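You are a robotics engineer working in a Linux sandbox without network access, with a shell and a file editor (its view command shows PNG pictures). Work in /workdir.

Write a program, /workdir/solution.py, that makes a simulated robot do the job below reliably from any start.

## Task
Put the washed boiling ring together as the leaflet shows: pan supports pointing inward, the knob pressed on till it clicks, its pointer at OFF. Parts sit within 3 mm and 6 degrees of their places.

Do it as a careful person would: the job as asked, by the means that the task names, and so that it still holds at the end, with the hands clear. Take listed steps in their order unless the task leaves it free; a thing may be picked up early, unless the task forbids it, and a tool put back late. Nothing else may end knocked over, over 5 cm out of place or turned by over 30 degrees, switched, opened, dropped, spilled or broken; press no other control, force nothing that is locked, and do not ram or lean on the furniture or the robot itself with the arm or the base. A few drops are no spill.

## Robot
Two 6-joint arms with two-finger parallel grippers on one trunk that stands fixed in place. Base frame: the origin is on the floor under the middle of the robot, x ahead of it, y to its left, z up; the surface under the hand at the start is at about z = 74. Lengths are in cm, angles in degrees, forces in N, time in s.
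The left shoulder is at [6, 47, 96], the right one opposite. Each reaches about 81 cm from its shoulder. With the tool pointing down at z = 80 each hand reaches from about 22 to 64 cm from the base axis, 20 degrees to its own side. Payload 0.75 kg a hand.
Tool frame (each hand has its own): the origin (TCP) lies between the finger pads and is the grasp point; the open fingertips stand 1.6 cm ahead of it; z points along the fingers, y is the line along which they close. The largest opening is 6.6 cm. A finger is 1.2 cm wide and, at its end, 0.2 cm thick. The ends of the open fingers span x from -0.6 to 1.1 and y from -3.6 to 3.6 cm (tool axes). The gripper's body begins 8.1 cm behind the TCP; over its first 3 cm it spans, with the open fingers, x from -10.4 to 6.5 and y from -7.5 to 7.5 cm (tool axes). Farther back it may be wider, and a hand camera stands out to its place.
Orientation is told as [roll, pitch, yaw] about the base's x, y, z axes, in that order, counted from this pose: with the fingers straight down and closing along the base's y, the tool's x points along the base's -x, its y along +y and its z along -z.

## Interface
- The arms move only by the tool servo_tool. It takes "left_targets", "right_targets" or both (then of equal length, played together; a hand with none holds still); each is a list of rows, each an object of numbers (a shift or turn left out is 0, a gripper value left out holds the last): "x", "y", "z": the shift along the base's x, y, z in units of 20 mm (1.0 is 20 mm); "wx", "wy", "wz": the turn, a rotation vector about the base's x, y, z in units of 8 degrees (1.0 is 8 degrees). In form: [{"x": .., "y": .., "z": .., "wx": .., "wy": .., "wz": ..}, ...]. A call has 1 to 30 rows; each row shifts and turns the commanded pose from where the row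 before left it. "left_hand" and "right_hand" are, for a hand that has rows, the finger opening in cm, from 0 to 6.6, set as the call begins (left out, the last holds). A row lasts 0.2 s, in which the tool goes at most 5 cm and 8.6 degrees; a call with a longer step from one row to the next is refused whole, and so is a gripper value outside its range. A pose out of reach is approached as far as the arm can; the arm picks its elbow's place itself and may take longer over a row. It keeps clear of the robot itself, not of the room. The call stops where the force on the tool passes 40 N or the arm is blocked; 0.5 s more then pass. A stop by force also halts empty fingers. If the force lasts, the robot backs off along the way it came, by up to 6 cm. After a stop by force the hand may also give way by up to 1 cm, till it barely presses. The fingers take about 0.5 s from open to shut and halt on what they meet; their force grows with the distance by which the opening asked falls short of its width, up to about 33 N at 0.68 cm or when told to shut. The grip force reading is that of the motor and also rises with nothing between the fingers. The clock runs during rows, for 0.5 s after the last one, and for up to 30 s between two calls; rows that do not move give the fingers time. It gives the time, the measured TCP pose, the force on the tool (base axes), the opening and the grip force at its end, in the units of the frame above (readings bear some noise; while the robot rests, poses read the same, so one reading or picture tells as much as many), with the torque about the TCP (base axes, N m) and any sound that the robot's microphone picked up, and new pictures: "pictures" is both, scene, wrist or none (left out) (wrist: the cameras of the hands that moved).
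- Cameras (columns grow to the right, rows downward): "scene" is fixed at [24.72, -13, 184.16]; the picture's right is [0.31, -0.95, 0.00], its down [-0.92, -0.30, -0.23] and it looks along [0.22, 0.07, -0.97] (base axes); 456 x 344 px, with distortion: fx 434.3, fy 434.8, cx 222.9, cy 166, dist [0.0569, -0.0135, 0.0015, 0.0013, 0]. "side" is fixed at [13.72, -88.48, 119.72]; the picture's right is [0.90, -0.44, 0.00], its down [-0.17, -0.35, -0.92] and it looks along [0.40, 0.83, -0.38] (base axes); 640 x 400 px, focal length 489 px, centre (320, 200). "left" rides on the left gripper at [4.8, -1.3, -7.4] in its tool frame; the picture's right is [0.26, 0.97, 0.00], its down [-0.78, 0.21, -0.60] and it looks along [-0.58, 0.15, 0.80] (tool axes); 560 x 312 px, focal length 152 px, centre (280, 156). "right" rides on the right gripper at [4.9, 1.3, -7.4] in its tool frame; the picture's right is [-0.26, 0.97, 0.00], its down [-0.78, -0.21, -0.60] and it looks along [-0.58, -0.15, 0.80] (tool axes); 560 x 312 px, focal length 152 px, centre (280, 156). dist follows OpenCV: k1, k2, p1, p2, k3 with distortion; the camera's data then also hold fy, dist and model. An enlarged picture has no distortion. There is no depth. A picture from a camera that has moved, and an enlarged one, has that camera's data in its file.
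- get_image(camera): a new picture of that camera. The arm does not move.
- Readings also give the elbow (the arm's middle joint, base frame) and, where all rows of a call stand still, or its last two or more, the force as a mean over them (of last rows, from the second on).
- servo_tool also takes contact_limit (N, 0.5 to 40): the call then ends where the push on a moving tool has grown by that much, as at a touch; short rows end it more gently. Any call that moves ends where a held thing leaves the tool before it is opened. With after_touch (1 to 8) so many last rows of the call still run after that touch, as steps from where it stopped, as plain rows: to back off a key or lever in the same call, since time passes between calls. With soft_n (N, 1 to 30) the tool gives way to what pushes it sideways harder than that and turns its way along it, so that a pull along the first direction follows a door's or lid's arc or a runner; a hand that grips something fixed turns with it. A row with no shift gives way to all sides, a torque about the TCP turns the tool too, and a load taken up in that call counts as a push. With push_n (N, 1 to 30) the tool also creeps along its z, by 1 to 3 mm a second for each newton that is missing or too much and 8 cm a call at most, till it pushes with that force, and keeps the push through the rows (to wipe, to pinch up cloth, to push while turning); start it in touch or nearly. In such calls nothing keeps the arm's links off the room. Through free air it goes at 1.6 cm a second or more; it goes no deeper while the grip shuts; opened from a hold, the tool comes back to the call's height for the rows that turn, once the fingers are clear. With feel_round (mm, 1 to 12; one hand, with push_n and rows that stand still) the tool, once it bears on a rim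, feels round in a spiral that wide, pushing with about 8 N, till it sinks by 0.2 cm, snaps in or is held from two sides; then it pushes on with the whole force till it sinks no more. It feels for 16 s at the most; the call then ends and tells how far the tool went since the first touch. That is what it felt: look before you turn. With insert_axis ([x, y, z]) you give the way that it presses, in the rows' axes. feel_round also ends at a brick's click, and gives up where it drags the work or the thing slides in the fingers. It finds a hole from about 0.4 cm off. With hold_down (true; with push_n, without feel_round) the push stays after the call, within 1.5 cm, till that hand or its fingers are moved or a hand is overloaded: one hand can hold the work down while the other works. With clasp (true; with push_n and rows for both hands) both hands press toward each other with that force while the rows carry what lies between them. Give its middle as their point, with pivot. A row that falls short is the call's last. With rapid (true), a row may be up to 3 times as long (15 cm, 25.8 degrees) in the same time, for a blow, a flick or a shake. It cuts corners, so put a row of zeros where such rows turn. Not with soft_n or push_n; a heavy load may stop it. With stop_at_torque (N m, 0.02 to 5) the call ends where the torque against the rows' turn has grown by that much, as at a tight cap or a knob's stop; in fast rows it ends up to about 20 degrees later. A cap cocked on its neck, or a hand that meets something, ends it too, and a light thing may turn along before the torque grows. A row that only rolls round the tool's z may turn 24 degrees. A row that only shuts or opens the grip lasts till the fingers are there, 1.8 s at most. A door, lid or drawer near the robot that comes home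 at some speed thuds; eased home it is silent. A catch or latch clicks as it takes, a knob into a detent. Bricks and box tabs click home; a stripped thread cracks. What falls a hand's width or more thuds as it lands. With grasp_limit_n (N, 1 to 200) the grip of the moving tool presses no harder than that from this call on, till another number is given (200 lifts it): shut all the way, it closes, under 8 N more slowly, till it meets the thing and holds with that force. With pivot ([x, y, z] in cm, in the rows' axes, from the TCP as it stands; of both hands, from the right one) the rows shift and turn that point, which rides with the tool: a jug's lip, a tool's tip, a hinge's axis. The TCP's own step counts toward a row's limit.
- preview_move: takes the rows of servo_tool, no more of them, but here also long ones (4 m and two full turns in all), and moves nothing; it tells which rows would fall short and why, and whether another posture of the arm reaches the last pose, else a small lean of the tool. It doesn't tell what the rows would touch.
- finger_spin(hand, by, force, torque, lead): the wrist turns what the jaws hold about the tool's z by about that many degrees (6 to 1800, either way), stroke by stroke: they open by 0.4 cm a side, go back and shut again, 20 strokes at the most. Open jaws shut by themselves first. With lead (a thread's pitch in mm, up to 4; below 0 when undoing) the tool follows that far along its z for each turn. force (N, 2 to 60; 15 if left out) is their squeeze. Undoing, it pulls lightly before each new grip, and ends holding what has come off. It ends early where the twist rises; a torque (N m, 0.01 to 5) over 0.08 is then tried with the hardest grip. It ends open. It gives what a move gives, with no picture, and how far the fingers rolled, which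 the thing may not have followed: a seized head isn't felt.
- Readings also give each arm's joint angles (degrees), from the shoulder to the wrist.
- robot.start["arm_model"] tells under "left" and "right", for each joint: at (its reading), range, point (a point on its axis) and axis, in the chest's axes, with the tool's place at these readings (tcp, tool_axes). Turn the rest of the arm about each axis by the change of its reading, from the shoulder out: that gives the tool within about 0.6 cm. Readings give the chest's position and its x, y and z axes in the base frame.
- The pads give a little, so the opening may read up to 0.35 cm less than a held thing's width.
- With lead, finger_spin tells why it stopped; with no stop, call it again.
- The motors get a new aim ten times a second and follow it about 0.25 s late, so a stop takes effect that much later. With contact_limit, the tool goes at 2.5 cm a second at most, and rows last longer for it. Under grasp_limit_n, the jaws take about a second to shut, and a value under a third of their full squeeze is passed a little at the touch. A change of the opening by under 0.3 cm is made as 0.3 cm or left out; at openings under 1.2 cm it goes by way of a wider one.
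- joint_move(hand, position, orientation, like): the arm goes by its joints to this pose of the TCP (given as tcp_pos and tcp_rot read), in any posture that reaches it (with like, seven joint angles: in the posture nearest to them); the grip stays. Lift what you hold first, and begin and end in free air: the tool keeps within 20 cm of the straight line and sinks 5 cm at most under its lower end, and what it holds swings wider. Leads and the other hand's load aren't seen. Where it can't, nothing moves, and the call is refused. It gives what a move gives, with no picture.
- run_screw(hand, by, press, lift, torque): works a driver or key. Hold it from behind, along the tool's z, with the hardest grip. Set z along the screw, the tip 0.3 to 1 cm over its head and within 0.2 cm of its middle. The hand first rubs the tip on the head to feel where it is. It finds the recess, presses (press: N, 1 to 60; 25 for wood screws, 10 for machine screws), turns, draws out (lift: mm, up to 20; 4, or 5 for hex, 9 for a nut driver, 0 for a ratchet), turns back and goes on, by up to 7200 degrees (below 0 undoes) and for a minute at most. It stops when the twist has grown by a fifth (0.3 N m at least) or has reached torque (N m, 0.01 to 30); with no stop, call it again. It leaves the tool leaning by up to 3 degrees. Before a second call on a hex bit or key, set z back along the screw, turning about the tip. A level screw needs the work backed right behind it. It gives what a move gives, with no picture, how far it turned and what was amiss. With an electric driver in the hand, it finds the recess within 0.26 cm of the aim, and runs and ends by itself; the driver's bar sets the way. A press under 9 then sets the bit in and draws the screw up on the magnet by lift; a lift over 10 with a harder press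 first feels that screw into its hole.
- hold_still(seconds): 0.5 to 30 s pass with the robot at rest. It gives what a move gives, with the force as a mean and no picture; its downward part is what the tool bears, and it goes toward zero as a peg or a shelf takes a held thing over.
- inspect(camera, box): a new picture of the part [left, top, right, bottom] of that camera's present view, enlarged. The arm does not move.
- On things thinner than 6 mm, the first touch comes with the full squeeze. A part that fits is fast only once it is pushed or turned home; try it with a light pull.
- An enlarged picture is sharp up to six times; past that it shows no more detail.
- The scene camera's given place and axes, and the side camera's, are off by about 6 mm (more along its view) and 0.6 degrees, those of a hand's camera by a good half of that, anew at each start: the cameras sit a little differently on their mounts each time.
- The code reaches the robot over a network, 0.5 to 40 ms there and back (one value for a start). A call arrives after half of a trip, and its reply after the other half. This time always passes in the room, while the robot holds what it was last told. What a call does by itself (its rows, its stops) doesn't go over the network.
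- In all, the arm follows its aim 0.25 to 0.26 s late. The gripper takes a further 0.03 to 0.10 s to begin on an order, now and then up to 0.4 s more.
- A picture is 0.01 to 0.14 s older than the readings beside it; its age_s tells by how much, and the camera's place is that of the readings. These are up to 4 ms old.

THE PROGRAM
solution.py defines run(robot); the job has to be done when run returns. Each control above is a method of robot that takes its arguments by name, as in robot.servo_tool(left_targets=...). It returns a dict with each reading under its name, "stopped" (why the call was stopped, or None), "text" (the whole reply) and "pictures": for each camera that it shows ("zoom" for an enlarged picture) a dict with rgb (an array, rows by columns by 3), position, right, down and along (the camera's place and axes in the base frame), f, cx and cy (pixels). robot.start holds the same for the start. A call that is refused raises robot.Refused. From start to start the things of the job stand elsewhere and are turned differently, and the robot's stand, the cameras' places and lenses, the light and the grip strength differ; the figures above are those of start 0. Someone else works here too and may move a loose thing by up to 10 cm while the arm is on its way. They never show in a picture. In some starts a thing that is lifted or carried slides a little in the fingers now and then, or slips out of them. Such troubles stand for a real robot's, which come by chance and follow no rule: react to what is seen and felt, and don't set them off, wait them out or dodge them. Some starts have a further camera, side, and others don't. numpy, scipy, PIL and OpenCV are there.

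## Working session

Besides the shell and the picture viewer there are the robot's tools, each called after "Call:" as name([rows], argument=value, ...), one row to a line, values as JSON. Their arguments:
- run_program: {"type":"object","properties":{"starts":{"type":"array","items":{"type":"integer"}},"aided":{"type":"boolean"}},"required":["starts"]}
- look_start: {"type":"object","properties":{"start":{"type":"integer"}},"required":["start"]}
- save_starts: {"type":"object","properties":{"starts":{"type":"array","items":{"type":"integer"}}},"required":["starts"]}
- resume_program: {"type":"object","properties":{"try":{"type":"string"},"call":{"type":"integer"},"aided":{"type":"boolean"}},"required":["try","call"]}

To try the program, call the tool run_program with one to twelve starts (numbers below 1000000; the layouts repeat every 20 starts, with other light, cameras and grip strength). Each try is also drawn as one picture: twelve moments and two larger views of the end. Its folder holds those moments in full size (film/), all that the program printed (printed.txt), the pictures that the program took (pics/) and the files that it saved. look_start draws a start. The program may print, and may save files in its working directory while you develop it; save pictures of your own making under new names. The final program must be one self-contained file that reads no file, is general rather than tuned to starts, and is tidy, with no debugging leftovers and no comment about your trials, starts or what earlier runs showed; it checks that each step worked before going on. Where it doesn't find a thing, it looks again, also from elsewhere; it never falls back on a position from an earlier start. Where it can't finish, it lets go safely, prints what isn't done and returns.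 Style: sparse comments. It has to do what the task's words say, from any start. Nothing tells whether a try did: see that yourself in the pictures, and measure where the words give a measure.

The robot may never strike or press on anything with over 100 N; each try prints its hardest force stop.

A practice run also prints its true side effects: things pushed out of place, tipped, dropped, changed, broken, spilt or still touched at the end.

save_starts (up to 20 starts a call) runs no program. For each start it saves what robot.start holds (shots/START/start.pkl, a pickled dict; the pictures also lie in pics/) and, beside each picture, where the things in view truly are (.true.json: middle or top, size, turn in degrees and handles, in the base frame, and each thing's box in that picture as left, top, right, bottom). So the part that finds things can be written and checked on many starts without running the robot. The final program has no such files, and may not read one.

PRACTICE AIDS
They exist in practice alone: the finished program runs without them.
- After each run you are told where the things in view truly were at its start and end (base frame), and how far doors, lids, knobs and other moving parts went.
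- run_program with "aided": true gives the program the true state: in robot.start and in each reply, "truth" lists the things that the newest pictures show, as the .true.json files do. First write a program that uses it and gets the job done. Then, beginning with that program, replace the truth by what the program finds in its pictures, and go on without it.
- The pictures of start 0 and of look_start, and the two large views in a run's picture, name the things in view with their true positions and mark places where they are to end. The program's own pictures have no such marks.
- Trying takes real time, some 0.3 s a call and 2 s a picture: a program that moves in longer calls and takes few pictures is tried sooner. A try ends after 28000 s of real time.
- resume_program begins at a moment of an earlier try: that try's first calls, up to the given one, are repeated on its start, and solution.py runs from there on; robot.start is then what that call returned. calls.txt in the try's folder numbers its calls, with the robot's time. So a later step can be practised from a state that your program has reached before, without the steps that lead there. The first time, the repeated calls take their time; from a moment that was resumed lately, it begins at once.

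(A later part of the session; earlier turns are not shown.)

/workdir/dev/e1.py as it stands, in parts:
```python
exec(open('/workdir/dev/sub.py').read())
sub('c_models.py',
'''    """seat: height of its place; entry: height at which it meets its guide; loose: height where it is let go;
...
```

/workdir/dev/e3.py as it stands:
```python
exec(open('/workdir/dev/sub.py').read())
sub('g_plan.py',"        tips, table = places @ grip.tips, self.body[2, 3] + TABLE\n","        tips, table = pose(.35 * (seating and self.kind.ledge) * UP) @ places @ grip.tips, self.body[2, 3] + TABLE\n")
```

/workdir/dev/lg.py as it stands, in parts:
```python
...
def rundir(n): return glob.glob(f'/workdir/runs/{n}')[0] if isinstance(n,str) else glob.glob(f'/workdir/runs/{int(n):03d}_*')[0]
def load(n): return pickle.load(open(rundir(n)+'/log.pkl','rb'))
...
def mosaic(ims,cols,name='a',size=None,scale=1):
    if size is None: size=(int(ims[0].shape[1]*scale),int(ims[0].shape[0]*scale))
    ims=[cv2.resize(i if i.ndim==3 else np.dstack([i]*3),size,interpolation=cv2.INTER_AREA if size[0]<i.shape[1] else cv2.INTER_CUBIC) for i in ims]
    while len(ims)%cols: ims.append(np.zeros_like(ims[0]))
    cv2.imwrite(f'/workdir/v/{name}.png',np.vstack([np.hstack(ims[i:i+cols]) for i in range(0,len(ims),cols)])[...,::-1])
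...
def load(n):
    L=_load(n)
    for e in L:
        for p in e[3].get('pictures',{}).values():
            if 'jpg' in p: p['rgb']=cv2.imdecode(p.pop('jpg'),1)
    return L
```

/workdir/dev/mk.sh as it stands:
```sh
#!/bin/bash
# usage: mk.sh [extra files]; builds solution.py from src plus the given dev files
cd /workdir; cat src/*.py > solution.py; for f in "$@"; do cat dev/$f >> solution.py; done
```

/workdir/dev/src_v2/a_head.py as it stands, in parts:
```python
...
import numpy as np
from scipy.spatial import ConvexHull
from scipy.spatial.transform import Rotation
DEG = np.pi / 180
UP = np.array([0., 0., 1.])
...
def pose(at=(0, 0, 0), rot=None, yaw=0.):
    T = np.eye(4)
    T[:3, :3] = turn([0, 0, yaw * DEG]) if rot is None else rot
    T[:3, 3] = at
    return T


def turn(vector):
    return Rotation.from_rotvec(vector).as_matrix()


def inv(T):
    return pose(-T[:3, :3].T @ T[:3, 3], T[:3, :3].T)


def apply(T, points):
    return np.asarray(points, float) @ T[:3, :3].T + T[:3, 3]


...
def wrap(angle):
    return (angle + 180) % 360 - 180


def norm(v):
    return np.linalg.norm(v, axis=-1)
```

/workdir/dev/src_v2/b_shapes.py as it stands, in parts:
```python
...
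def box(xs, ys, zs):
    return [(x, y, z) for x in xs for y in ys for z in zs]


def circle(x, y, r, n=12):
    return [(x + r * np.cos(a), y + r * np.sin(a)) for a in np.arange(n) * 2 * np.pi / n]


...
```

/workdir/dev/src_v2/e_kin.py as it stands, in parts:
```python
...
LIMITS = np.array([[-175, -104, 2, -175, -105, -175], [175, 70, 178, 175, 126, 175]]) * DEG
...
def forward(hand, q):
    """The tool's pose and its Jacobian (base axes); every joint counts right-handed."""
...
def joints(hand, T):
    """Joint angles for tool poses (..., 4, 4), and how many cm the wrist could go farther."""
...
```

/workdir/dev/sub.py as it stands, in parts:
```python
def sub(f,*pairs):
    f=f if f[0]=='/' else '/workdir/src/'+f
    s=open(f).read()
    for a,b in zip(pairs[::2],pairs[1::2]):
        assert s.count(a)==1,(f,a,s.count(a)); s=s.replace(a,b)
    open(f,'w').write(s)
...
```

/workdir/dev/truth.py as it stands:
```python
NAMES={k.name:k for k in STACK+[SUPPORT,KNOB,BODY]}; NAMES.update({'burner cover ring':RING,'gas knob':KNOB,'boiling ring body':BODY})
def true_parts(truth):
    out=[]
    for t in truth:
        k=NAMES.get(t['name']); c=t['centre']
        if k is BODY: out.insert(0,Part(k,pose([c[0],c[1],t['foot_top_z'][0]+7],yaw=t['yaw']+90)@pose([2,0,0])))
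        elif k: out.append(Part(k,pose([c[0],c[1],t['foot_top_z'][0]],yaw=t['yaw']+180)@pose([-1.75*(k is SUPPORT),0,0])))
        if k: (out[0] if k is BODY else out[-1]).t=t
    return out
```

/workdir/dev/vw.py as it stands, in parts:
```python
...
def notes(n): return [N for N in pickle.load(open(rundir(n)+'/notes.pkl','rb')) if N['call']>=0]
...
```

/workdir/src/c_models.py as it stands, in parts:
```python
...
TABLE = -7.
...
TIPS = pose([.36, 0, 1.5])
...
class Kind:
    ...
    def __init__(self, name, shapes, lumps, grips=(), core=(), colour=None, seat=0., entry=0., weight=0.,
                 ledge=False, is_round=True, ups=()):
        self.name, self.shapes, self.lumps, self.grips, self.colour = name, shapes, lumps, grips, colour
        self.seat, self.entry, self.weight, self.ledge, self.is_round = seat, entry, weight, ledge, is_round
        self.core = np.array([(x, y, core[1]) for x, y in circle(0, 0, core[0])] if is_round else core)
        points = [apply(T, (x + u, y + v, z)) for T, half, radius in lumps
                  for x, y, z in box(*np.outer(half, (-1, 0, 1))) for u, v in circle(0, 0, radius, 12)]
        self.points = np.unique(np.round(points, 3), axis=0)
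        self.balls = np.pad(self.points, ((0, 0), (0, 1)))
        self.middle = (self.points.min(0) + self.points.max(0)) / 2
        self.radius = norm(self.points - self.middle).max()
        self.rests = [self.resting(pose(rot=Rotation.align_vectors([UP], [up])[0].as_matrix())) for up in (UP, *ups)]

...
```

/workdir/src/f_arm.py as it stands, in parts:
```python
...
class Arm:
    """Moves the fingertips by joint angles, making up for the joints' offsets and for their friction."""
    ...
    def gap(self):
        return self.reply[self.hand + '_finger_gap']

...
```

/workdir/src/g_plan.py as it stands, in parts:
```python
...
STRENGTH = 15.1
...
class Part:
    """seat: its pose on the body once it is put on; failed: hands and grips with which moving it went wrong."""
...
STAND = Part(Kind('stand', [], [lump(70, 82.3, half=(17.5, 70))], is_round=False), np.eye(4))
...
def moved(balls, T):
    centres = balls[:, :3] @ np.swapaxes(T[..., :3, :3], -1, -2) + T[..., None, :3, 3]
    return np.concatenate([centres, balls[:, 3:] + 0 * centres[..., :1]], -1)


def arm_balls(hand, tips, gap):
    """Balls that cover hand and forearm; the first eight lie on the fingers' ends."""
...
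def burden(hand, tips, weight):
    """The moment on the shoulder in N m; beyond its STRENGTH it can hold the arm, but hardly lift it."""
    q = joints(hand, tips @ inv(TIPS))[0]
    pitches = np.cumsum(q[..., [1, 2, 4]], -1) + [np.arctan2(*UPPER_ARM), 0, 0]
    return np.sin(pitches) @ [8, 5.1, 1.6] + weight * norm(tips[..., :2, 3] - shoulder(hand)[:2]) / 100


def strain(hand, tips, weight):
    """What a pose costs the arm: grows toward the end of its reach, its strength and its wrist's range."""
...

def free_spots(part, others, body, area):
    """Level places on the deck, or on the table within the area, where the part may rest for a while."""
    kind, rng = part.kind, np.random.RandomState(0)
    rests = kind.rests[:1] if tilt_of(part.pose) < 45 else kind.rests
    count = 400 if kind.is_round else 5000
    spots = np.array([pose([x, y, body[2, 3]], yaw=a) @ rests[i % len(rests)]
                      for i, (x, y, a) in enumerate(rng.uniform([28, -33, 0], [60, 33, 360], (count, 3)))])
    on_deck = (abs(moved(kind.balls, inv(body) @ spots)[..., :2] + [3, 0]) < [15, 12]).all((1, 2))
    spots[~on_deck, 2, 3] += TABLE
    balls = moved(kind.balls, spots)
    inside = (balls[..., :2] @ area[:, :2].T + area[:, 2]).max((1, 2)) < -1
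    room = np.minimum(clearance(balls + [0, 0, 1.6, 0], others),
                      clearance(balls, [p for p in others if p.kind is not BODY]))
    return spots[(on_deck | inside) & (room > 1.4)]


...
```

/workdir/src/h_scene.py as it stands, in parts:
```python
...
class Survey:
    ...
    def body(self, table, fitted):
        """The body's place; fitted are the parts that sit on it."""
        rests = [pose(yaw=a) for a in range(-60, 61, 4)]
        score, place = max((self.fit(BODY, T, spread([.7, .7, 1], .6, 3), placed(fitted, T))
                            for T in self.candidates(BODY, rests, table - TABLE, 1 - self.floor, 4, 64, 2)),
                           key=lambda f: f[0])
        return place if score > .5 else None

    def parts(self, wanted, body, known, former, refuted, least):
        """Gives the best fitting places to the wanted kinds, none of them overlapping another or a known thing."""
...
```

```bash
cd /workdir; dev/mk.sh; python -c "import solution"; cat dev/eng.py dev/vw.py dev/lg.py; cat dev/sub.py
```

```text
import os,sys
for f in sorted(os.listdir('/workdir/src')):
    if f.endswith('.py'): exec(compile(open('/workdir/src/'+f).read(),f,'exec'))
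from lg import *
np.set_printoptions(precision=2,suppress=True,linewidth=170)
def overlay(pic,things,T,screens=(),col=(0,255,0),im=None,sc=1,sp=3):
    if im is None: im=cv2.resize(pic.rgb,None,fx=sc,fy=sc,interpolation=cv2.INTER_CUBIC)
    for _,P,n in samples([pic],things,T,list(screens),sp):
        for u,v in (pic.pixel(apply(T,P))+.5)*sc: im[min(int(v),im.shape[0]-1),min(int(u),im.shape[1]-1)]=col
    return im
def tcp(r,h): return pose(r[h+'_tcp_pos'],Rotation.from_euler('xyz',r[h+'_tcp_rot'],degrees=True).as_matrix()@TOOL_DOWN)
def fmt(s): return np.r_[s[:3],s[3:]/DEG]
from eng import *
import sys
exec(open('truth.py').read())
def notes(n): return [N for N in pickle.load(open(rundir(n)+'/notes.pkl','rb')) if N['call']>=0]
def shp(l,gap): return [(finger_shapes(gap) if a=='fingers' else NAMES[a].shapes,b) for a,b in l]
def npics(L,N): 
    c=N['call']; out=[]
    while L[c][0] in('inspect','get_image'): out.insert(0,Picture(list(L[c][3]['pictures'].values())[0])); c-=1
    return out
def draw(L,NS,call,which=-1,raw=False):
    ns=[N for N in NS if N['call']==call and N.get('used',True)]; p=npics(L,dict(call=call))[which]; im=p.rgb.copy()
    if raw: im=(255*(im/255.)**.6).astype(np.uint8)
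    for N,col in zip(ns,[(0,255,0),(255,0,255),(0,255,255)]):
        if not raw: overlay(p,shp(N['things'],N['gap']),N['pose'],shp(N['screens'],N['gap']),col,im)
    cv2.putText(im,str(call),(4,16),0,.55,(255,255,0),2); return im
if __name__=='__main__':
    ims=[]
    for a in sys.argv[1:]:
        if 'start' in a: L=load(a); NS=notes(a)
        else: ims.append(draw(L,NS,int(a.strip('wr')),0 if 'w' in a else -1,'r' in a))
    mosaic(ims,2 if len(ims)<7 else 3,scale=1.3 if len(ims)<7 else .9)
import pickle,cv2,numpy as np,glob
def rundir(n): return glob.glob(f'/workdir/runs/{n}')[0] if isinstance(n,str) else glob.glob(f'/workdir/runs/{int(n):03d}_*')[0]
def load(n): return pickle.load(open(rundir(n)+'/log.pkl','rb'))
def pics(L): 
    return [(i,e[1],c,p,e[3]) for i,e in enumerate(L) for c,p in e[3].get('pictures',{}).items()]
def mosaic(ims,cols,name='a',size=None,scale=1):
    if size is None: size=(int(ims[0].shape[1]*scale),int(ims[0].shape[0]*scale))
    ims=[cv2.resize(i if i.ndim==3 else np.dstack([i]*3),size,interpolation=cv2.INTER_AREA if size[0]<i.shape[1] else cv2.INTER_CUBIC) for i in ims]
    while len(ims)%cols: ims.append(np.zeros_like(ims[0]))
    cv2.imwrite(f'/workdir/v/{name}.png',np.vstack([np.hstack(ims[i:i+cols]) for i in range(0,len(ims),cols)])[...,::-1])
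def proj(c,P):
    d=np.asarray(P,float)-c['position']; z=d@c['along']
    return np.stack([c['cx']+c['f']*(d@c['right'])/z,c['cy']+c['f']*(d@c['down'])/z],-1)
def rect(cs,o,ex,ey,xr,yr,s,grid=1):
    xs=np.arange(xr[0],xr[1],1/s); ys=np.arange(yr[1],yr[0],-1/s)
    X,Y=np.meshgrid(xs,ys); P=np.array(o)+X[...,None]*np.array(ex)+Y[...,None]*np.array(ey)
    out=np.zeros(X.shape+(3,),np.uint8)
    for c in cs:
        uv=(proj(c,P)-0.5).astype(np.float32); h,w=c['rgb'].shape[:2]
        m=(uv[...,0]>0)&(uv[...,0]<w-1)&(uv[...,1]>0)&(uv[...,1]<h-1)
        out[m]=cv2.remap(c['rgb'],uv[...,0],uv[...,1],cv2.INTER_CUBIC)[m]
    for x in np.arange(np.ceil(xr[0]),xr[1],grid):
        for y in np.arange(np.ceil(yr[0]),yr[1],grid):
            cv2.circle(out,(int(round((x-xr[0])*s)),int(round((yr[1]-y)*s))),1,(0,255,255) if x%5 or y%5 else (255,0,0),-1)
    return out
_load=load
def load(n):
    L=_load(n)
    for e in L:
        for p in e[3].get('pictures',{}).values():
            if 'jpg' in p: p['rgb']=cv2.imdecode(p.pop('jpg'),1)
    return L
def sub(f,*pairs):
    f=f if f[0]=='/' else '/workdir/src/'+f
    s=open(f).read()
    for a,b in zip(pairs[::2],pairs[1::2]):
        assert s.count(a)==1,(f,a,s.count(a)); s=s.replace(a,b)
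    open(f,'w').write(s)
def between(f,a,b,new):
    f=f if f[0]=='/' else '/workdir/src/'+f
    s=open(f).read(); i=s.index(a); j=s.index(b,i) if b else len(s)
    open(f,'w').write(s[:i]+new+s[j:])
```

Call:
run_program(starts=[110])

```text
start 110: the program ran to its end; ended at 1438 s after 850 calls; force stops 0; side effects: ring support2 on the floor; picture: runs/034_start110/film.png
truly, at the start (base frame, cm): boiling ring body middle [47.1, 6.4, 78.5], turned -88.0 degrees; pan support middle [34.3, -25.9, 78.1], turned -99.0 degrees; pan support middle [41.1, -26.6, 78.1], turned -72.0 degrees; pan support middle [49.0, -26.4, 78.1], turned -74.0 degrees; pan support middle [57.5, -26.0, 78.1], turned -119.0 degrees; drip dish middle [38.1, 33.9, 74.9], turned -4.0 degrees; burner head middle [55.6, 27.1, 76.5], turned -91.0 degrees; large flame crown middle [35.7, -14.8, 75.1], turned -90.0 degrees; burner cover ring middle [59.1, -14.8, 74.4], turned -92.0 degrees; small flame crown middle [54.8, 39.3, 75.7], turned 125.0 degrees; burner cap middle [63.8, 39.0, 74.8], turned 4.0 degrees; gas knob middle [47.1, -18.0, 75.1], turned -100.0 degrees
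truly, at the end (base frame, cm): boiling ring body middle [47.1, 6.4, 78.5], turned -88.0 degrees; pan support middle [56.5, -0.3, 85.1], turned -44.0 degrees; pan support middle [41.8, 13.3, 85.1], turned 137.0 degrees; pan support middle [34.5, -7.6, 0.7], turned -98.0 degrees; pan support middle [42.4, -0.7, 85.1], turned -133.0 degrees; drip dish middle [49.2, 6.4, 81.9], turned 46.0 degrees; burner head middle [49.1, 6.5, 83.9], turned -101.0 degrees; large flame crown middle [49.1, 6.4, 84.9], turned -35.0 degrees; burner cover ring middle [49.1, 6.5, 85.8], turned -50.0 degrees; small flame crown middle [49.0, 6.6, 85.5], turned 87.0 degrees; burner cap middle [49.0, 6.6, 87.4], turned -34.0 degrees; gas knob middle [47.1, -18.0, 75.1], turned -100.0 degrees
Looking again: the left arm stopped: stopped in row 15 (left hand): the held thing left the tool; the commanded pose is now the measured one.
Looking again: the pan support is not to be seen.
Looking again: the fingers did not shut on the pan support.
Looking again: the fingers did not shut on the pan support.
Looking again: the pan support is not to be seen.
Looking again: no grip brings the pan support to its seat.
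Looking again: no grip brings the pan support to its seat.
Looking again: no grip brings the pan support to its seat.
Looking again: no grip brings the pan support to its seat.
Looking again: the fingers did not shut on the pan support.
Looking again: the fingers did not shut on the pan support.
Not put on: pan support, knob
```

View /workdir/runs/034_start110/film.png

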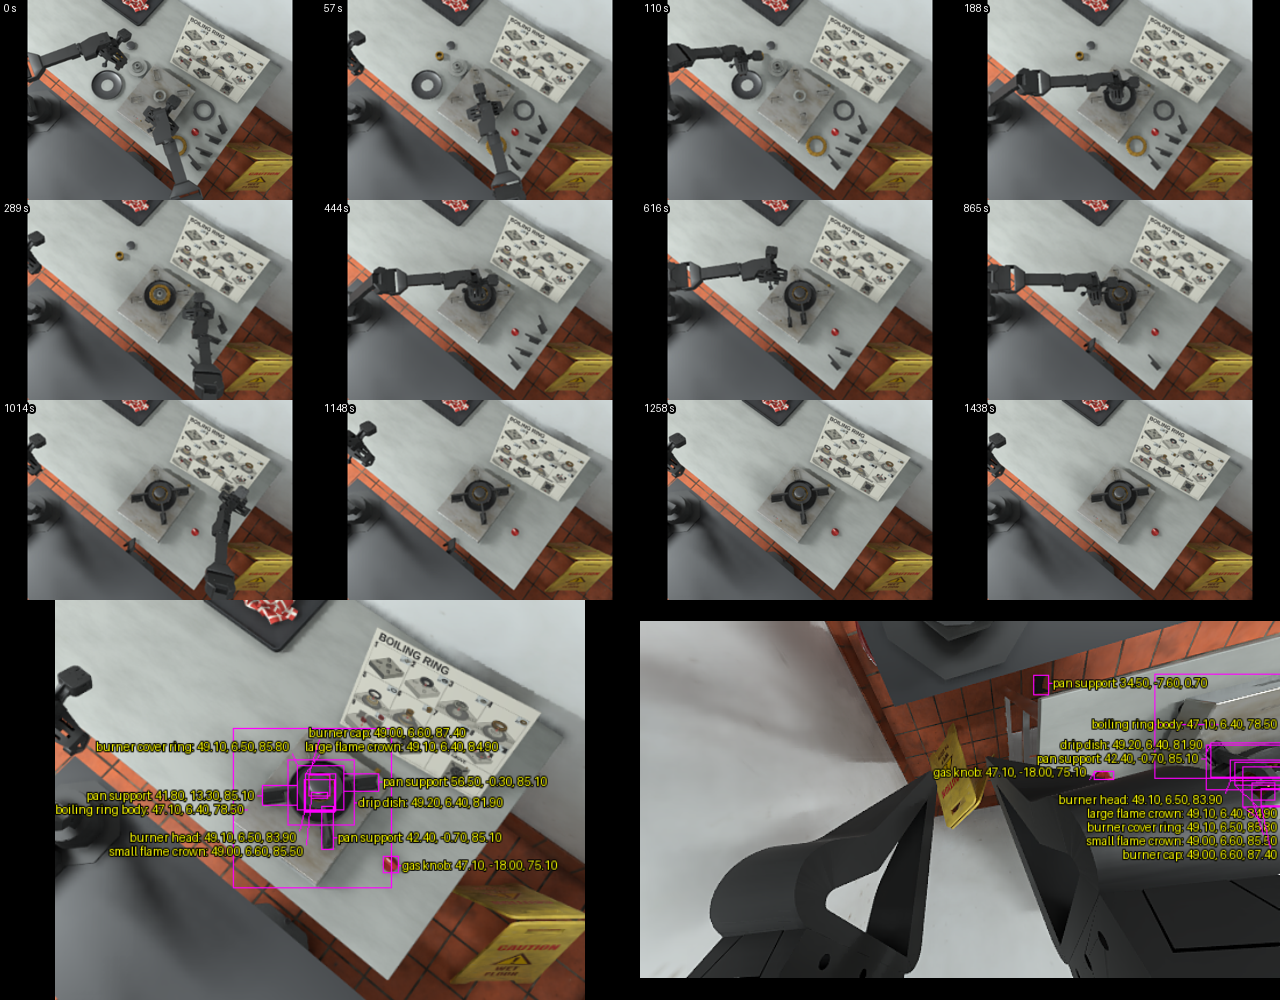

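```bash
cd /workdir; ls runs/034_start110 runs/034_start110/film; ls runs/034_start110/pics | wc -l; grep -n -i 'left the tool\|thud\|heard' runs/034_start110/calls.txt | head; sed -n '1,3p' runs/034_start110/calls.txt | cut -c1-200
```

```text
runs/034_start110:
calls.txt
film
film.png
pics
printed.txt
solution.py

runs/034_start110/film:
00_0s.png
01_57s.png
02_110s.png
03_188s.png
04_289s.png
05_444s.png
06_616s.png
07_865s.png
08_1014s.png
09_1148s.png
10_1258s.png
11_1438s.png
752
1 0.0 s get_image
2 0.1 s get_image
3 4.6 s servo_tool
```

```bash
cd /workdir/runs/034_start110; ls pics | grep png | tail -130 | tr '\n' ' '; awk '{print $1,$2,$4}' calls.txt | awk 'NR>560' | awk '{if($3!=p){printf "%s:%s:%s ",$1,$2,substr($3,1,3)}; p=$3}' | cut -c1-2500
```

```text
695_zoom.png 696_zoom.png 697_zoom.png 698_zoom.png 702_right.png 703_zoom.png 706_right.png 707_zoom.png 718_scene.png 719_zoom.png 720_zoom.png 721_zoom.png 722_zoom.png 723_zoom.png 724_zoom.png 725_zoom.png 726_zoom.png 727_zoom.png 731_right.png 732_zoom.png 735_right.png 736_zoom.png 747_scene.png 748_zoom.png 749_zoom.png 750_zoom.png 751_zoom.png 752_zoom.png 753_zoom.png 754_zoom.png 755_zoom.png 756_zoom.png 759_left.png 760_zoom.png 761_zoom.png 762_zoom.png 763_zoom.png 766_left.png 767_zoom.png 768_zoom.png 769_zoom.png 770_zoom.png 773_left.png 774_zoom.png 775_zoom.png 776_zoom.png 777_zoom.png 783_right.png 784_zoom.png 785_zoom.png 786_zoom.png 787_zoom.png 790_right.png 791_zoom.png 792_zoom.png 793_zoom.png 794_zoom.png 797_right.png 798_zoom.png 799_zoom.png 800_zoom.png 801_zoom.png 804_scene.png 805_zoom.png 806_zoom.png 807_zoom.png 808_zoom.png 809_zoom.png 810_zoom.png 811_zoom.png 812_zoom.png 813_zoom.png 814_scene.png 815_zoom.png 816_zoom.png 817_zoom.png 818_zoom.png 819_zoom.png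 820_zoom.png 821_zoom.png 822_zoom.png 823_zoom.png 824_scene.png 825_zoom.png 826_zoom.png 827_zoom.png 828_zoom.png 829_zoom.png 830_zoom.png 831_zoom.png 832_zoom.png 833_zoom.png 834_scene.png 835_zoom.png 836_zoom.png 837_zoom.png 838_zoom.png 839_zoom.png 840_zoom.png 841_zoom.png 842_zoom.png 843_zoom.png 844_scene.png 845_zoom.png 846_zoom.png 847_zoom.png 848_zoom.png 849_zoom.png 850_zoom.png 851_zoom.png 852_zoom.png 853_zoom.png 857_right.png 858_zoom.png 861_right.png 862_zoom.png 873_scene.png 874_zoom.png 875_zoom.png 876_zoom.png 877_zoom.png 878_zoom.png 879_zoom.png 880_zoom.png 881_zoom.png 882_zoom.png 886_right.png 887_zoom.png 890_right.png 891_zoom.png 561:849.4:ser 563:852.6:hol 564:852.6:get 565:852.7:ins 566:854.4:ser 569:863.3:hol 570:863.3:get 571:863.4:ins 572:865.5:ser 573:866.5:hol 574:866.5:get 575:866.6:ins 576:868.3:ser 577:869.3:hol 578:869.4:get 579:869.4:ins 580:871.6:ser 581:872.6:hol 582:872.6:get 583:872.7:ins 584:874.0:ser 589:882.0:hol 590:882.0:get 591:882.1:ins 592:897.1:ser 595:908.4:hol 596:908.4:get 597:908.4:ins 598:910.5:ser 599:911.6:hol 600:911.6:get 601:911.6:ins 602:913.3:ser 606:919.9:hol 607:919.9:get 608:920.0:ins 609:922.7:ser 612:933.2:hol 613:933.3:get 614:933.3:ins 615:935.2:ser 616:936.2:hol 617:936.3:get 618:936.3:ins 619:938.0:ser 620:939.0:hol 621:939.1:get 622:939.1:ins 623:941.2:ser 626:944.1:hol 627:944.1:get 628:944.1:ins 629:945.5:ser 634:953.2:hol 635:953.3:get 636:953.3:ins 637:956.2:ser 639:962.6:get 640:962.7:ins 649:996.9:ser 651:999.3:hol 652:999.3:get 653:999.4:ins 654:1000.8:ser 655:1001.8:hol 656:1001.9:get 657:1001.9:ins 658:1003.6:ser 667:1021.5:get 668:1021.7:ins 677:1055.6:ser 679:1058.0:hol 680:1058.0:get 681:1058.0:ins 682:1059.5:ser 683:1060.5:hol 684:1060.5:get 685:1060.5:ins 686:1062.6:ser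 695:1080.6:get 696:1080.7:ins 705:1104.0:ser 706:1105.0:hol 707:1105.1:get 708:1105.2:ins 712:1116.1:ser 713:1117.1:hol 714:1117.2:get 715:1117.3:ins 719:1130.7:ser 720:1131.8:hol 721:1131.8:get 722:1131.9:ins 726:1148.4:ser 729:1155.3:hol 730:1155.3:get 731:1155.5:ins 735:1166.4:ser 736:1167.4:hol 737:1167.4:get 738:1167.6:ins 742:1181.1:ser 743:1182.2:hol 744:1182.2:get 745:1182.3:ins 749:1198.6:ser 751:1200.2:get 752:1200.3:ins 761:1228.1:get 762:1228.2:ins 771:1257.9:get 772:1258.0:ins 781:1287.2:get 782:1287.4:ins 791:1315.2:get 792:1315.3:ins 801:1349.1:ser 803:1351.5:hol 804:1351.5:get 805:1351.5:ins 806:1353.2:ser 807:1354.2:hol 808:1354.2:get 809:1354.3:ins 810:1355.9:ser 820:1375.2:get 821:1375.3:ins 830:1409.5:ser 832:1412.1:hol 833:1412.1:get 834:1412.2:ins 835:1413.6:ser 836:1414.6:hol 837:1414.6:get 838:1414.7:ins 839:1416.5:ser 
```

```bash
cd /workdir/runs/034_start110/pics; python -c "
import cv2,sys,numpy as np
sys.path.insert(0,'/workdir/dev')
from lg import mosaic
ims=[cv2.imread(f)[...,::-1].copy() for f in ['702_right.png','703_zoom.png','706_right.png','707_zoom.png','735_right.png','736_zoom.png']]
mosaic(ims,2,scale=1.2)"
```

```text
(no output)
```

View /workdir/v/a.png

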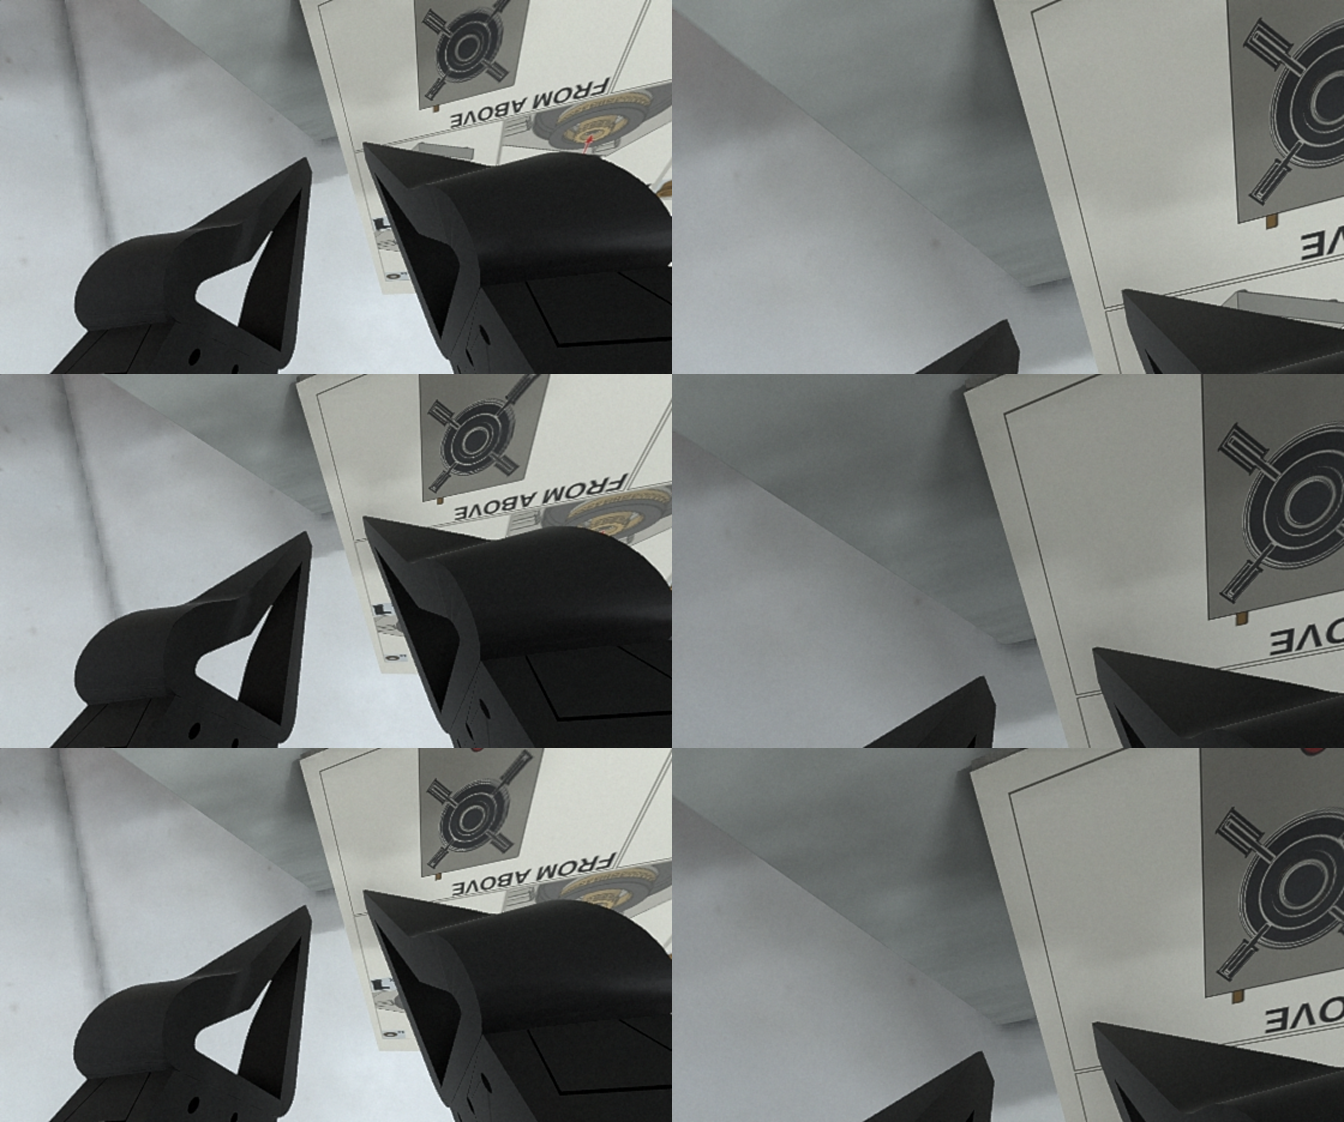

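```bash
cd /workdir/runs/034_start110/pics; ls | grep 'scene.png' | tr '\n' ' '; python -c "
import cv2,sys,numpy as np,glob
sys.path.insert(0,'/workdir/dev')
from lg import mosaic
fs=sorted(glob.glob('*_scene.png'))[1:10]
ims=[]
for f in fs:
    im=cv2.imread(f)[...,::-1].copy(); cv2.putText(im,f[:3],(4,16),0,.55,(255,255,0),2); ims.append(im)
mosaic(ims,3,scale=1)"; grep -n . ../printed.txt | head -3
```

```text
000_scene.png 006_scene.png 498_scene.png 689_scene.png 718_scene.png 747_scene.png 804_scene.png 814_scene.png 824_scene.png 834_scene.png 844_scene.png 873_scene.png 1:Looking again: the left arm stopped: stopped in row 15 (left hand): the held thing left the tool; the commanded pose is now the measured one.
2:Looking again: the pan support is not to be seen.
3:Looking again: the fingers did not shut on the pan support.
```

View /workdir/v/a.png

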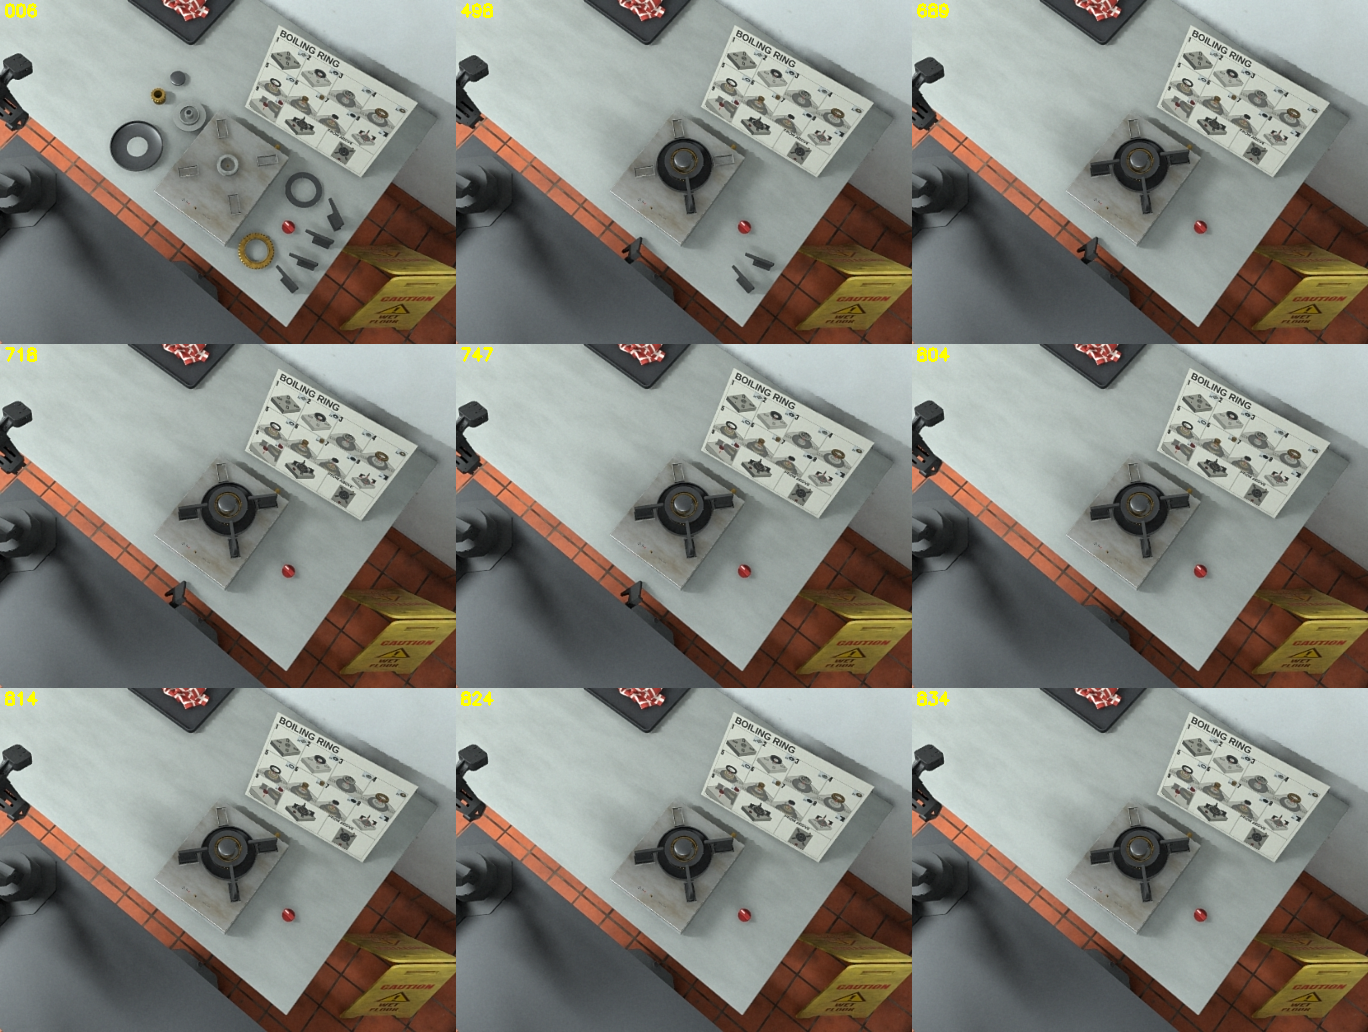

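```bash
cd /workdir/dev; cat > mv.py <<'E'
import pickle,glob,numpy as np,sys
for d in sorted(glob.glob('/workdir/runs/0[23][1-5]_*')):
    try: L=pickle.load(open(d+'/log.pkl','rb'))
    except Exception: continue
    if len(L)<300 or 'truth' not in L[0][3]: continue
    out=[];pos={}
    for i,e in enumerate(L):
        r=e[3]
        if e[0] not in('start','get_image'): continue
        for t in r.get('truth',[]):
            if t['name']=='pan support':
                c=np.array(t['centre']); old=[np.array(u['centre']) for u in L[0][3]['truth'] if u['name']==t['name']]
                if c[2]<78.3 and t['tilt']<3 and min(np.linalg.norm(c-o) for o in old)>2 and tuple(c.round()) not in pos:
                    pos[tuple(c.round())]=1; out.append(f"#{i} sup {c.round()}")
                continue
            c=np.array(t['centre']); p=pos.get(t['name'])
            if p is not None and np.linalg.norm(c-p)>1.5 and abs(c[2]-p[2])<.15 and c[2]<77: out.append(f"#{i} {t['name'][-6:]} {np.linalg.norm(c-p):.0f}")
            pos[t['name']]=c
    tk=[(l.split()[-2],' '.join(l.split()[1:3])) for l in open(d+'/dbg.txt') if l.startswith('TAKE')]
    print(d[-11:],out[:6],[l[:60].strip() for l in open(d+'/dbg.txt') if 'not where it was' in l][:2], tk[:2])
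E
python mv.py 2>&1 | cut -c1-330
```

```text
/023_start0 [] [] [('#46', 'drip dish'), ('#89', 'burner head')]
/023_start1 ['#79 p dish 7'] ['Looking again: the drip dish is not where it was.', 'Looking again: the large flame crown is not where it was put'] [('#45', 'drip dish'), ('#72', 'drip dish')]
/023_start2 [] [] [('#43', 'drip dish'), ('#86', 'burner head')]
/023_start3 ['#50 p dish 5'] [] [('#43', 'drip dish'), ('#51', 'drip dish')]
/023_start4 ['#532 sup [ 58. -25.  78.]'] [] [('#47', 'drip dish'), ('#92', 'burner head')]
/023_start5 [] [] [('#43', 'drip dish'), ('#92', 'burner head')]
/025_start1 ['#573 sup [ 35. -10.  78.]'] [] [('#45', 'drip dish'), ('#94', 'burner head')]
025_start12 ['#197 r ring 5'] [] [('#47', 'drip dish'), ('#93', 'burner head')]
025_start16 [] ['Looking again: the pan support is not where it was.', 'Looking again: the pan support is not where it was.'] [('#45', 'drip dish'), ('#92', 'burner head')]
/025_start7 ['#468 sup [30. -8. 78.]'] [] [('#45', 'drip dish'), ('#91', 'burner head')]
031_start16 [] [] [('#45', 'drip dish')]
/031_start6 [] [] [('#44', 'drip dish'), ('#89', 'burner head')]
/031_start8 ['#535 sup [ 50. -32.  78.]'] [] [('#45', 'drip dish'), ('#88', 'burner head')]
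/031_start9 ['#202  crown 4', '#333 r ring 13', '#657 sup [36. -7. 78.]', '#738 sup [36. -9. 78.]'] [] [('#46', 'drip dish'), ('#94', 'burner head')]
032_start10 ['#335 s knob 9', '#415 sup [ 38. -10.  78.]'] [] [('#44', 'drip dish'), ('#90', 'burner head')]
033_start14 [] [] [('#48', 'drip dish'), ('#94', 'burner head')]
033_start15 ['#54 p dish 9', '#118 s knob 2', '#276 s knob 4'] ['Looking again the drip dish is not where it was'] [('#46', 'drip dish'), ('#58', 'burner head')]
033_start17 [] [] [('#44', 'drip dish'), ('#83', 'burner head')]
033_start18 ['#183 s knob 7', '#392 r ring 2'] ['Looking again the knob is not where it was'] [('#47', 'drip dish'), ('#92', 'burner head')]
```

```bash
cd /workdir; rm -rf dev/src_v3; cp -r src dev/src_v3; cat > /tmp/e.py <<'E'
exec(open('/workdir/dev/sub.py').read())
sub('a_head.py','from scipy.spatial import ConvexHull','from scipy.ndimage import grey_closing, grey_dilation\nfrom scipy.spatial import ConvexHull')
sub('c_models.py','''        points = [apply(T, (x + u, y + v, z)) for T, half, radius in lumps
                  for x, y, z in box(*np.outer(half, (-1, 0, 1))) for u, v in circle(0, 0, radius, 12)]
        self.points = np.unique(np.round(points, 3), axis=0)
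''','''        self.clouds = [apply(T, [(x + u, y + v, z) for x, y, z in box(*np.outer(half, (-1, 0, 1)))
                                 for u, v in circle(0, 0, radius, 12)]) for T, half, radius in lumps]
        self.points = np.unique(np.vstack(self.clouds).round(3), axis=0)
''')
sub('g_plan.py','''def free_spots(''','''def inboard(points, area):
    """How far inside the area the points lie."""
    return -(points[..., :2] @ area[:, :2].T + area[:, 2]).max(-1)


def over_deck(points, body):
    return (abs(apply(inv(body), points[..., :3])[..., :2] + [3, 0]) < [15, 12]).all((-2, -1))


def cells(points):
    return (2 * (points[..., :2] + 100)).clip(0, 399).astype(np.int32)


def disc(radius):
    return cv2.getStructuringElement(cv2.MORPH_ELLIPSE, (2 * radius + 1,) * 2)


def relief(parts, table):
    """A height map of the table and the parts, indexed by cells."""
    ground = np.full((400, 400), table, np.float32)
    for points in [apply(part.pose, cloud) for part in parts for cloud in part.kind.clouds]:
        top = cv2.fillConvexPoly(0 * ground, cv2.convexHull(cells(points)), float(points[:, 2].max()))
        ground = np.maximum(ground, top)
    return ground.transpose()


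def low_route(arm, goal, others, body, area):
    """Joint angles that take the load above the goal, as low and as far inboard as may be, in case it slips."""
    kind, start, end, table = arm.load.kind, arm.tips() @ arm.held, goal @ arm.held, body[2, 3] + TABLE
    ground = relief(others + [STAND], table)
    grounds = np.array([cv2.dilate(ground, disc(2 * r + 4)) for r in range(6)])
    filling = np.vstack([kind.balls * [k, k, 1, 1] for k in ((1, .6, .2) if kind.is_round else (1,))])
    swing = Rotation.from_matrix(end[:3, :3] @ start[:3, :3].T)
    twist = wrap(2 * np.arctan2(*swing.as_quat()[2:]) / DEG) * DEG
    tip = (Rotation.from_rotvec(-twist * UP) * swing).as_rotvec()
    s, way = np.linspace(0, 1, 36)[:, None], (end - start)[:3, 3]
    rng, best = np.random.RandomState(0), np.zeros(6)
    for width in (1, .5, .2):
        draws = best + rng.randn(120, 6) * width * np.linspace(0, 1.5, 120)[:, None]
        d = draws[:, None]
        t = s ** np.exp(d[..., 4:5].clip(-1, 1) / 2)
        spin = twist - 2 * np.pi * np.sign(twist) * (abs(d[..., 5:]) > .7)
        loads = np.tile(start, (len(draws) * len(s), 1, 1))
        loads[:, :3, :3] = turn((t * spin * UP).reshape(-1, 3)) @ turn((t * tip).reshape(-1, 3)) @ start[:3, :3]
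        loads[:, :3, 3] += np.tile(s * way, (len(draws), 1))
        loads[:, :2, 3] += (s * (1 - s) * ((1 - s) * d[..., :2] + s * d[..., 2:4]) * (10 + norm(way))).reshape(-1, 2)
        load, tips = moved(filling, loads), loads @ inv(arm.held)
        balls = np.concatenate([load, arm_balls(arm.hand, tips, arm.gap())], 1)
        under = grounds[(balls[..., 3].round().astype(int), *np.moveaxis(cells(balls), -1, 0))]
        lift = (under + balls[..., 3] - balls[..., 2] + np.where(balls[..., 3] > 0, 1.5, 2.2)).max(1)
        z = (tips[:, 2, 3] + lift).reshape(len(draws), -1)
        z = grey_closing(grey_dilation(z, (1, 3)), (1, 7))
        z[:, :3], z[:, -3:] = z[:, :3].clip(arm.tips()[2, 3]), z[:, -3:].clip(goal[2, 3])
        fall = load[..., 2].min(1) + z.ravel() - tips[:, 2, 3] - table + TABLE * over_deck(load, body)
        tips[:, 2, 3] = z.ravel()
        q, margin = joints(arm.hand, tips @ inv(TIPS))
        room = inboard(load, area).min(1).reshape(z.shape)
        risk = fall.reshape(z.shape) * (1 + 3 * np.exp(-room / 4)) + 2 * strain(
            arm.hand, tips, kind.weight).clip(0, 20).reshape(z.shape)
        q = q.reshape(*z.shape, 6)
        rise = np.diff(z, prepend=arm.tips()[2, 3], append=goal[2, 3])
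        steps = np.diff(q, axis=1, prepend=q[:, :1])
        length = np.maximum(norm(np.diff(tips[:, :3, 3].reshape(*z.shape, 3), axis=1, prepend=0)) * (s.T > 0),
                            abs(steps).max(2) * 10)
        length[:, [0, -1]] += abs(rise[:, [0, -1]])
        excess = (burden(arm.hand, tips, kind.weight).reshape(z.shape) - arm.strength + .2).clip(0)
        cost = (risk * length + 300 * excess * rise[:, :-1].clip(0)).sum(1)
        feasible = ((margin.reshape(z.shape) > .1) & (q[..., 4] > 8 * DEG) & (abs(steps).max(2) < 25 * DEG)
                    & ((q > LIMITS[0] + 2 * DEG) & (q < LIMITS[1] - 2 * DEG)).all(2)).all(1)
        if feasible.any():
            i = np.where(feasible, cost, np.inf).argmin()
            best = draws[i]
    return q[i] if feasible.any() else None


def free_spots(''',
'''    on_deck = (abs(moved(kind.balls, inv(body) @ spots)[..., :2] + [3, 0]) < [15, 12]).all((1, 2))
''','''    on_deck = over_deck(moved(kind.balls, spots), body)
''','''    inside = (balls[..., :2] @ area[:, :2].T + area[:, 2]).max((1, 2)) < -1
''','''    inside = inboard(balls, area).min(1) > 1
''')
E
python /tmp/e.py; cd dev; cat > rt.py <<'E'
from eng import *
import sys,time
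exec(open('truth.py').read())
class A:
    def __init__(s,h,d,L,at,parts):
        s.hand=h; s.__dict__.update(d); s.load=parts[d['load']]; s.strength=STRENGTH; s.reply=L[at][3]
    read=Arm.read; angles=Arm.angles; tips=Arm.tips; gap=Arm.gap
ims=[]
for run in sys.argv[1:]:
    L=pickle.load(open(rundir(run)+'/log.pkl','rb')); NS=pickle.load(open(rundir(run)+'/notes.pkl','rb'))
    seats={int(l.split('#')[1]):l for l in open(rundir(run)+'/dbg.txt') if l.startswith(' SEAT')}
    for N in NS:
        if N['call']!=-1 or N['at'] not in seats: continue
        d=pickle.loads(N['state']); parts=[Part(NAMES[n],T) for n,T,_ in d['parts']]; body=parts[0].pose
        h=[h for h,a in d['arms'].items() if a['load'] is not None]
        if not h: continue
        arm=A(h[0],d['arms'][h[0]],L,N['at'],parts); w=seats[N['at']].replace('[',' ').replace(']',' ').split(); k=arm.load.kind
        goal=body@pose([float(w[1]),float(w[2]),k.entry+2],yaw=float(w[7]))@inv(arm.held); others=[p for p in parts if p is not arm.load]
        t0=time.time(); q=low_route(arm,goal,others,body,d['area']); dt=time.time()-t0
        g=relief(others,body[2,3]-7); im=cv2.resize(np.dstack([((g-70)*10).clip(0,255).astype(np.uint8)]*3)[240:350,110:290][::-1,::-1],None,fx=2,fy=2,interpolation=0)
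        if q is None: print(run,k.name,'NONE')
        else:
            T=np.array([forward(arm.hand,x)[0]@TIPS@arm.held for x in q]); z=moved(k.balls,T)[...,2].min(1)-body[2,3]+7
            print(run[-7:],k.name[-7:],arm.hand[0],' '.join(f'{x:.0f}' for x in z[::2]),f'{dt:.1f}s')
            for t,zz in zip(T,z): m=apply(t,k.middle); cv2.circle(im,(int((45-m[1])*4),int((75-m[0])*4)),2,(int(min(255,zz*14)),int(max(0,255-zz*14)),0),-1)
        cv2.putText(im,k.name+' '+arm.hand,(4,14),0,.45,(255,255,0),1); ims.append(im)
mosaic(ims,4,scale=.95)
E
python rt.py 031_start6 031_start9
```

```text
_start6 ip dish l 3 3 2 7 9 9 10 10 10 10 11 11 11 11 11 11 11 11 0.6s
_start6 er head l 3 3 2 2 7 9 9 9 11 11 11 11 11 11 11 11 11 11 0.9s
_start6 e crown r 4 4 4 4 9 9 9 10 10 10 11 11 13 13 15 15 15 15 0.4s
_start6 er ring r 3 3 3 4 9 9 9 9 9 9 11 13 14 14 15 15 15 15 0.4s
_start6 e crown l 3 3 2 2 2 2 3 5 9 9 11 11 15 15 15 15 15 15 0.4s
_start6 ner cap l 2 2 2 2 2 2 2 2 2 2 2 3 7 9 9 15 15 15 0.4s
_start6 support r 2 2 2 2 2 2 2 2 2 2 4 4 4 9 9 10 11 11 0.3s
_start6 support r 3 3 2 2 5 5 5 5 6 9 10 10 11 11 11 11 11 11 0.3s
_start6 support r 2 2 2 2 2 2 2 2 2 3 3 5 9 9 9 10 11 11 0.3s
_start6 support l 11 11 11 11 11 14 17 17 17 17 16 16 16 16 15 15 11 11 0.3s
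_start6 knob r 4 4 4 9 9 9 9 10 10 10 10 10 10 10 11 11 11 11 0.2s
_start9 ip dish l 2 2 2 5 7 9 9 10 10 10 10 10 11 11 11 11 11 11 0.3s
_start9 er head l 3 3 2 2 2 9 9 9 11 11 11 11 11 11 11 11 11 11 0.6s
_start9 er head l 3 3 2 2 2 2 9 9 10 11 11 11 11 11 11 11 11 11 0.5s
_start9 e crown l 11 11 11 10 10 10 10 11 11 13 13 15 15 15 15 15 15 15 0.3s
_start9 e crown l 5 5 5 6 8 9 9 9 9 10 11 11 13 13 15 15 15 15 0.3s
_start9 er ring l 9 9 9 11 11 11 11 11 14 14 14 14 14 15 15 15 15 15 0.3s
_start9 e crown l 3 3 2 2 2 2 2 2 4 9 9 10 11 15 15 15 15 15 0.3s
_start9 ner cap l 3 3 2 2 2 3 3 3 3 3 5 9 10 10 10 15 15 15 0.3s
_start9 support r 3 3 2 2 2 2 5 5 5 5 5 5 9 9 10 10 10 11 0.2s
_start9 support l 9 9 9 11 11 11 11 11 11 11 11 11 11 11 11 11 11 11 0.2s
_start9 support l 7 7 7 11 11 11 11 15 15 15 15 15 15 15 15 15 11 11 0.2s
_start9 support l 11 11 11 11 11 17 17 17 17 18 18 18 16 15 15 11 11 11 0.2s
_start9 knob r 3 3 2 3 3 9 9 9 9 9 10 10 10 10 12 12 12 12 0.1s
```

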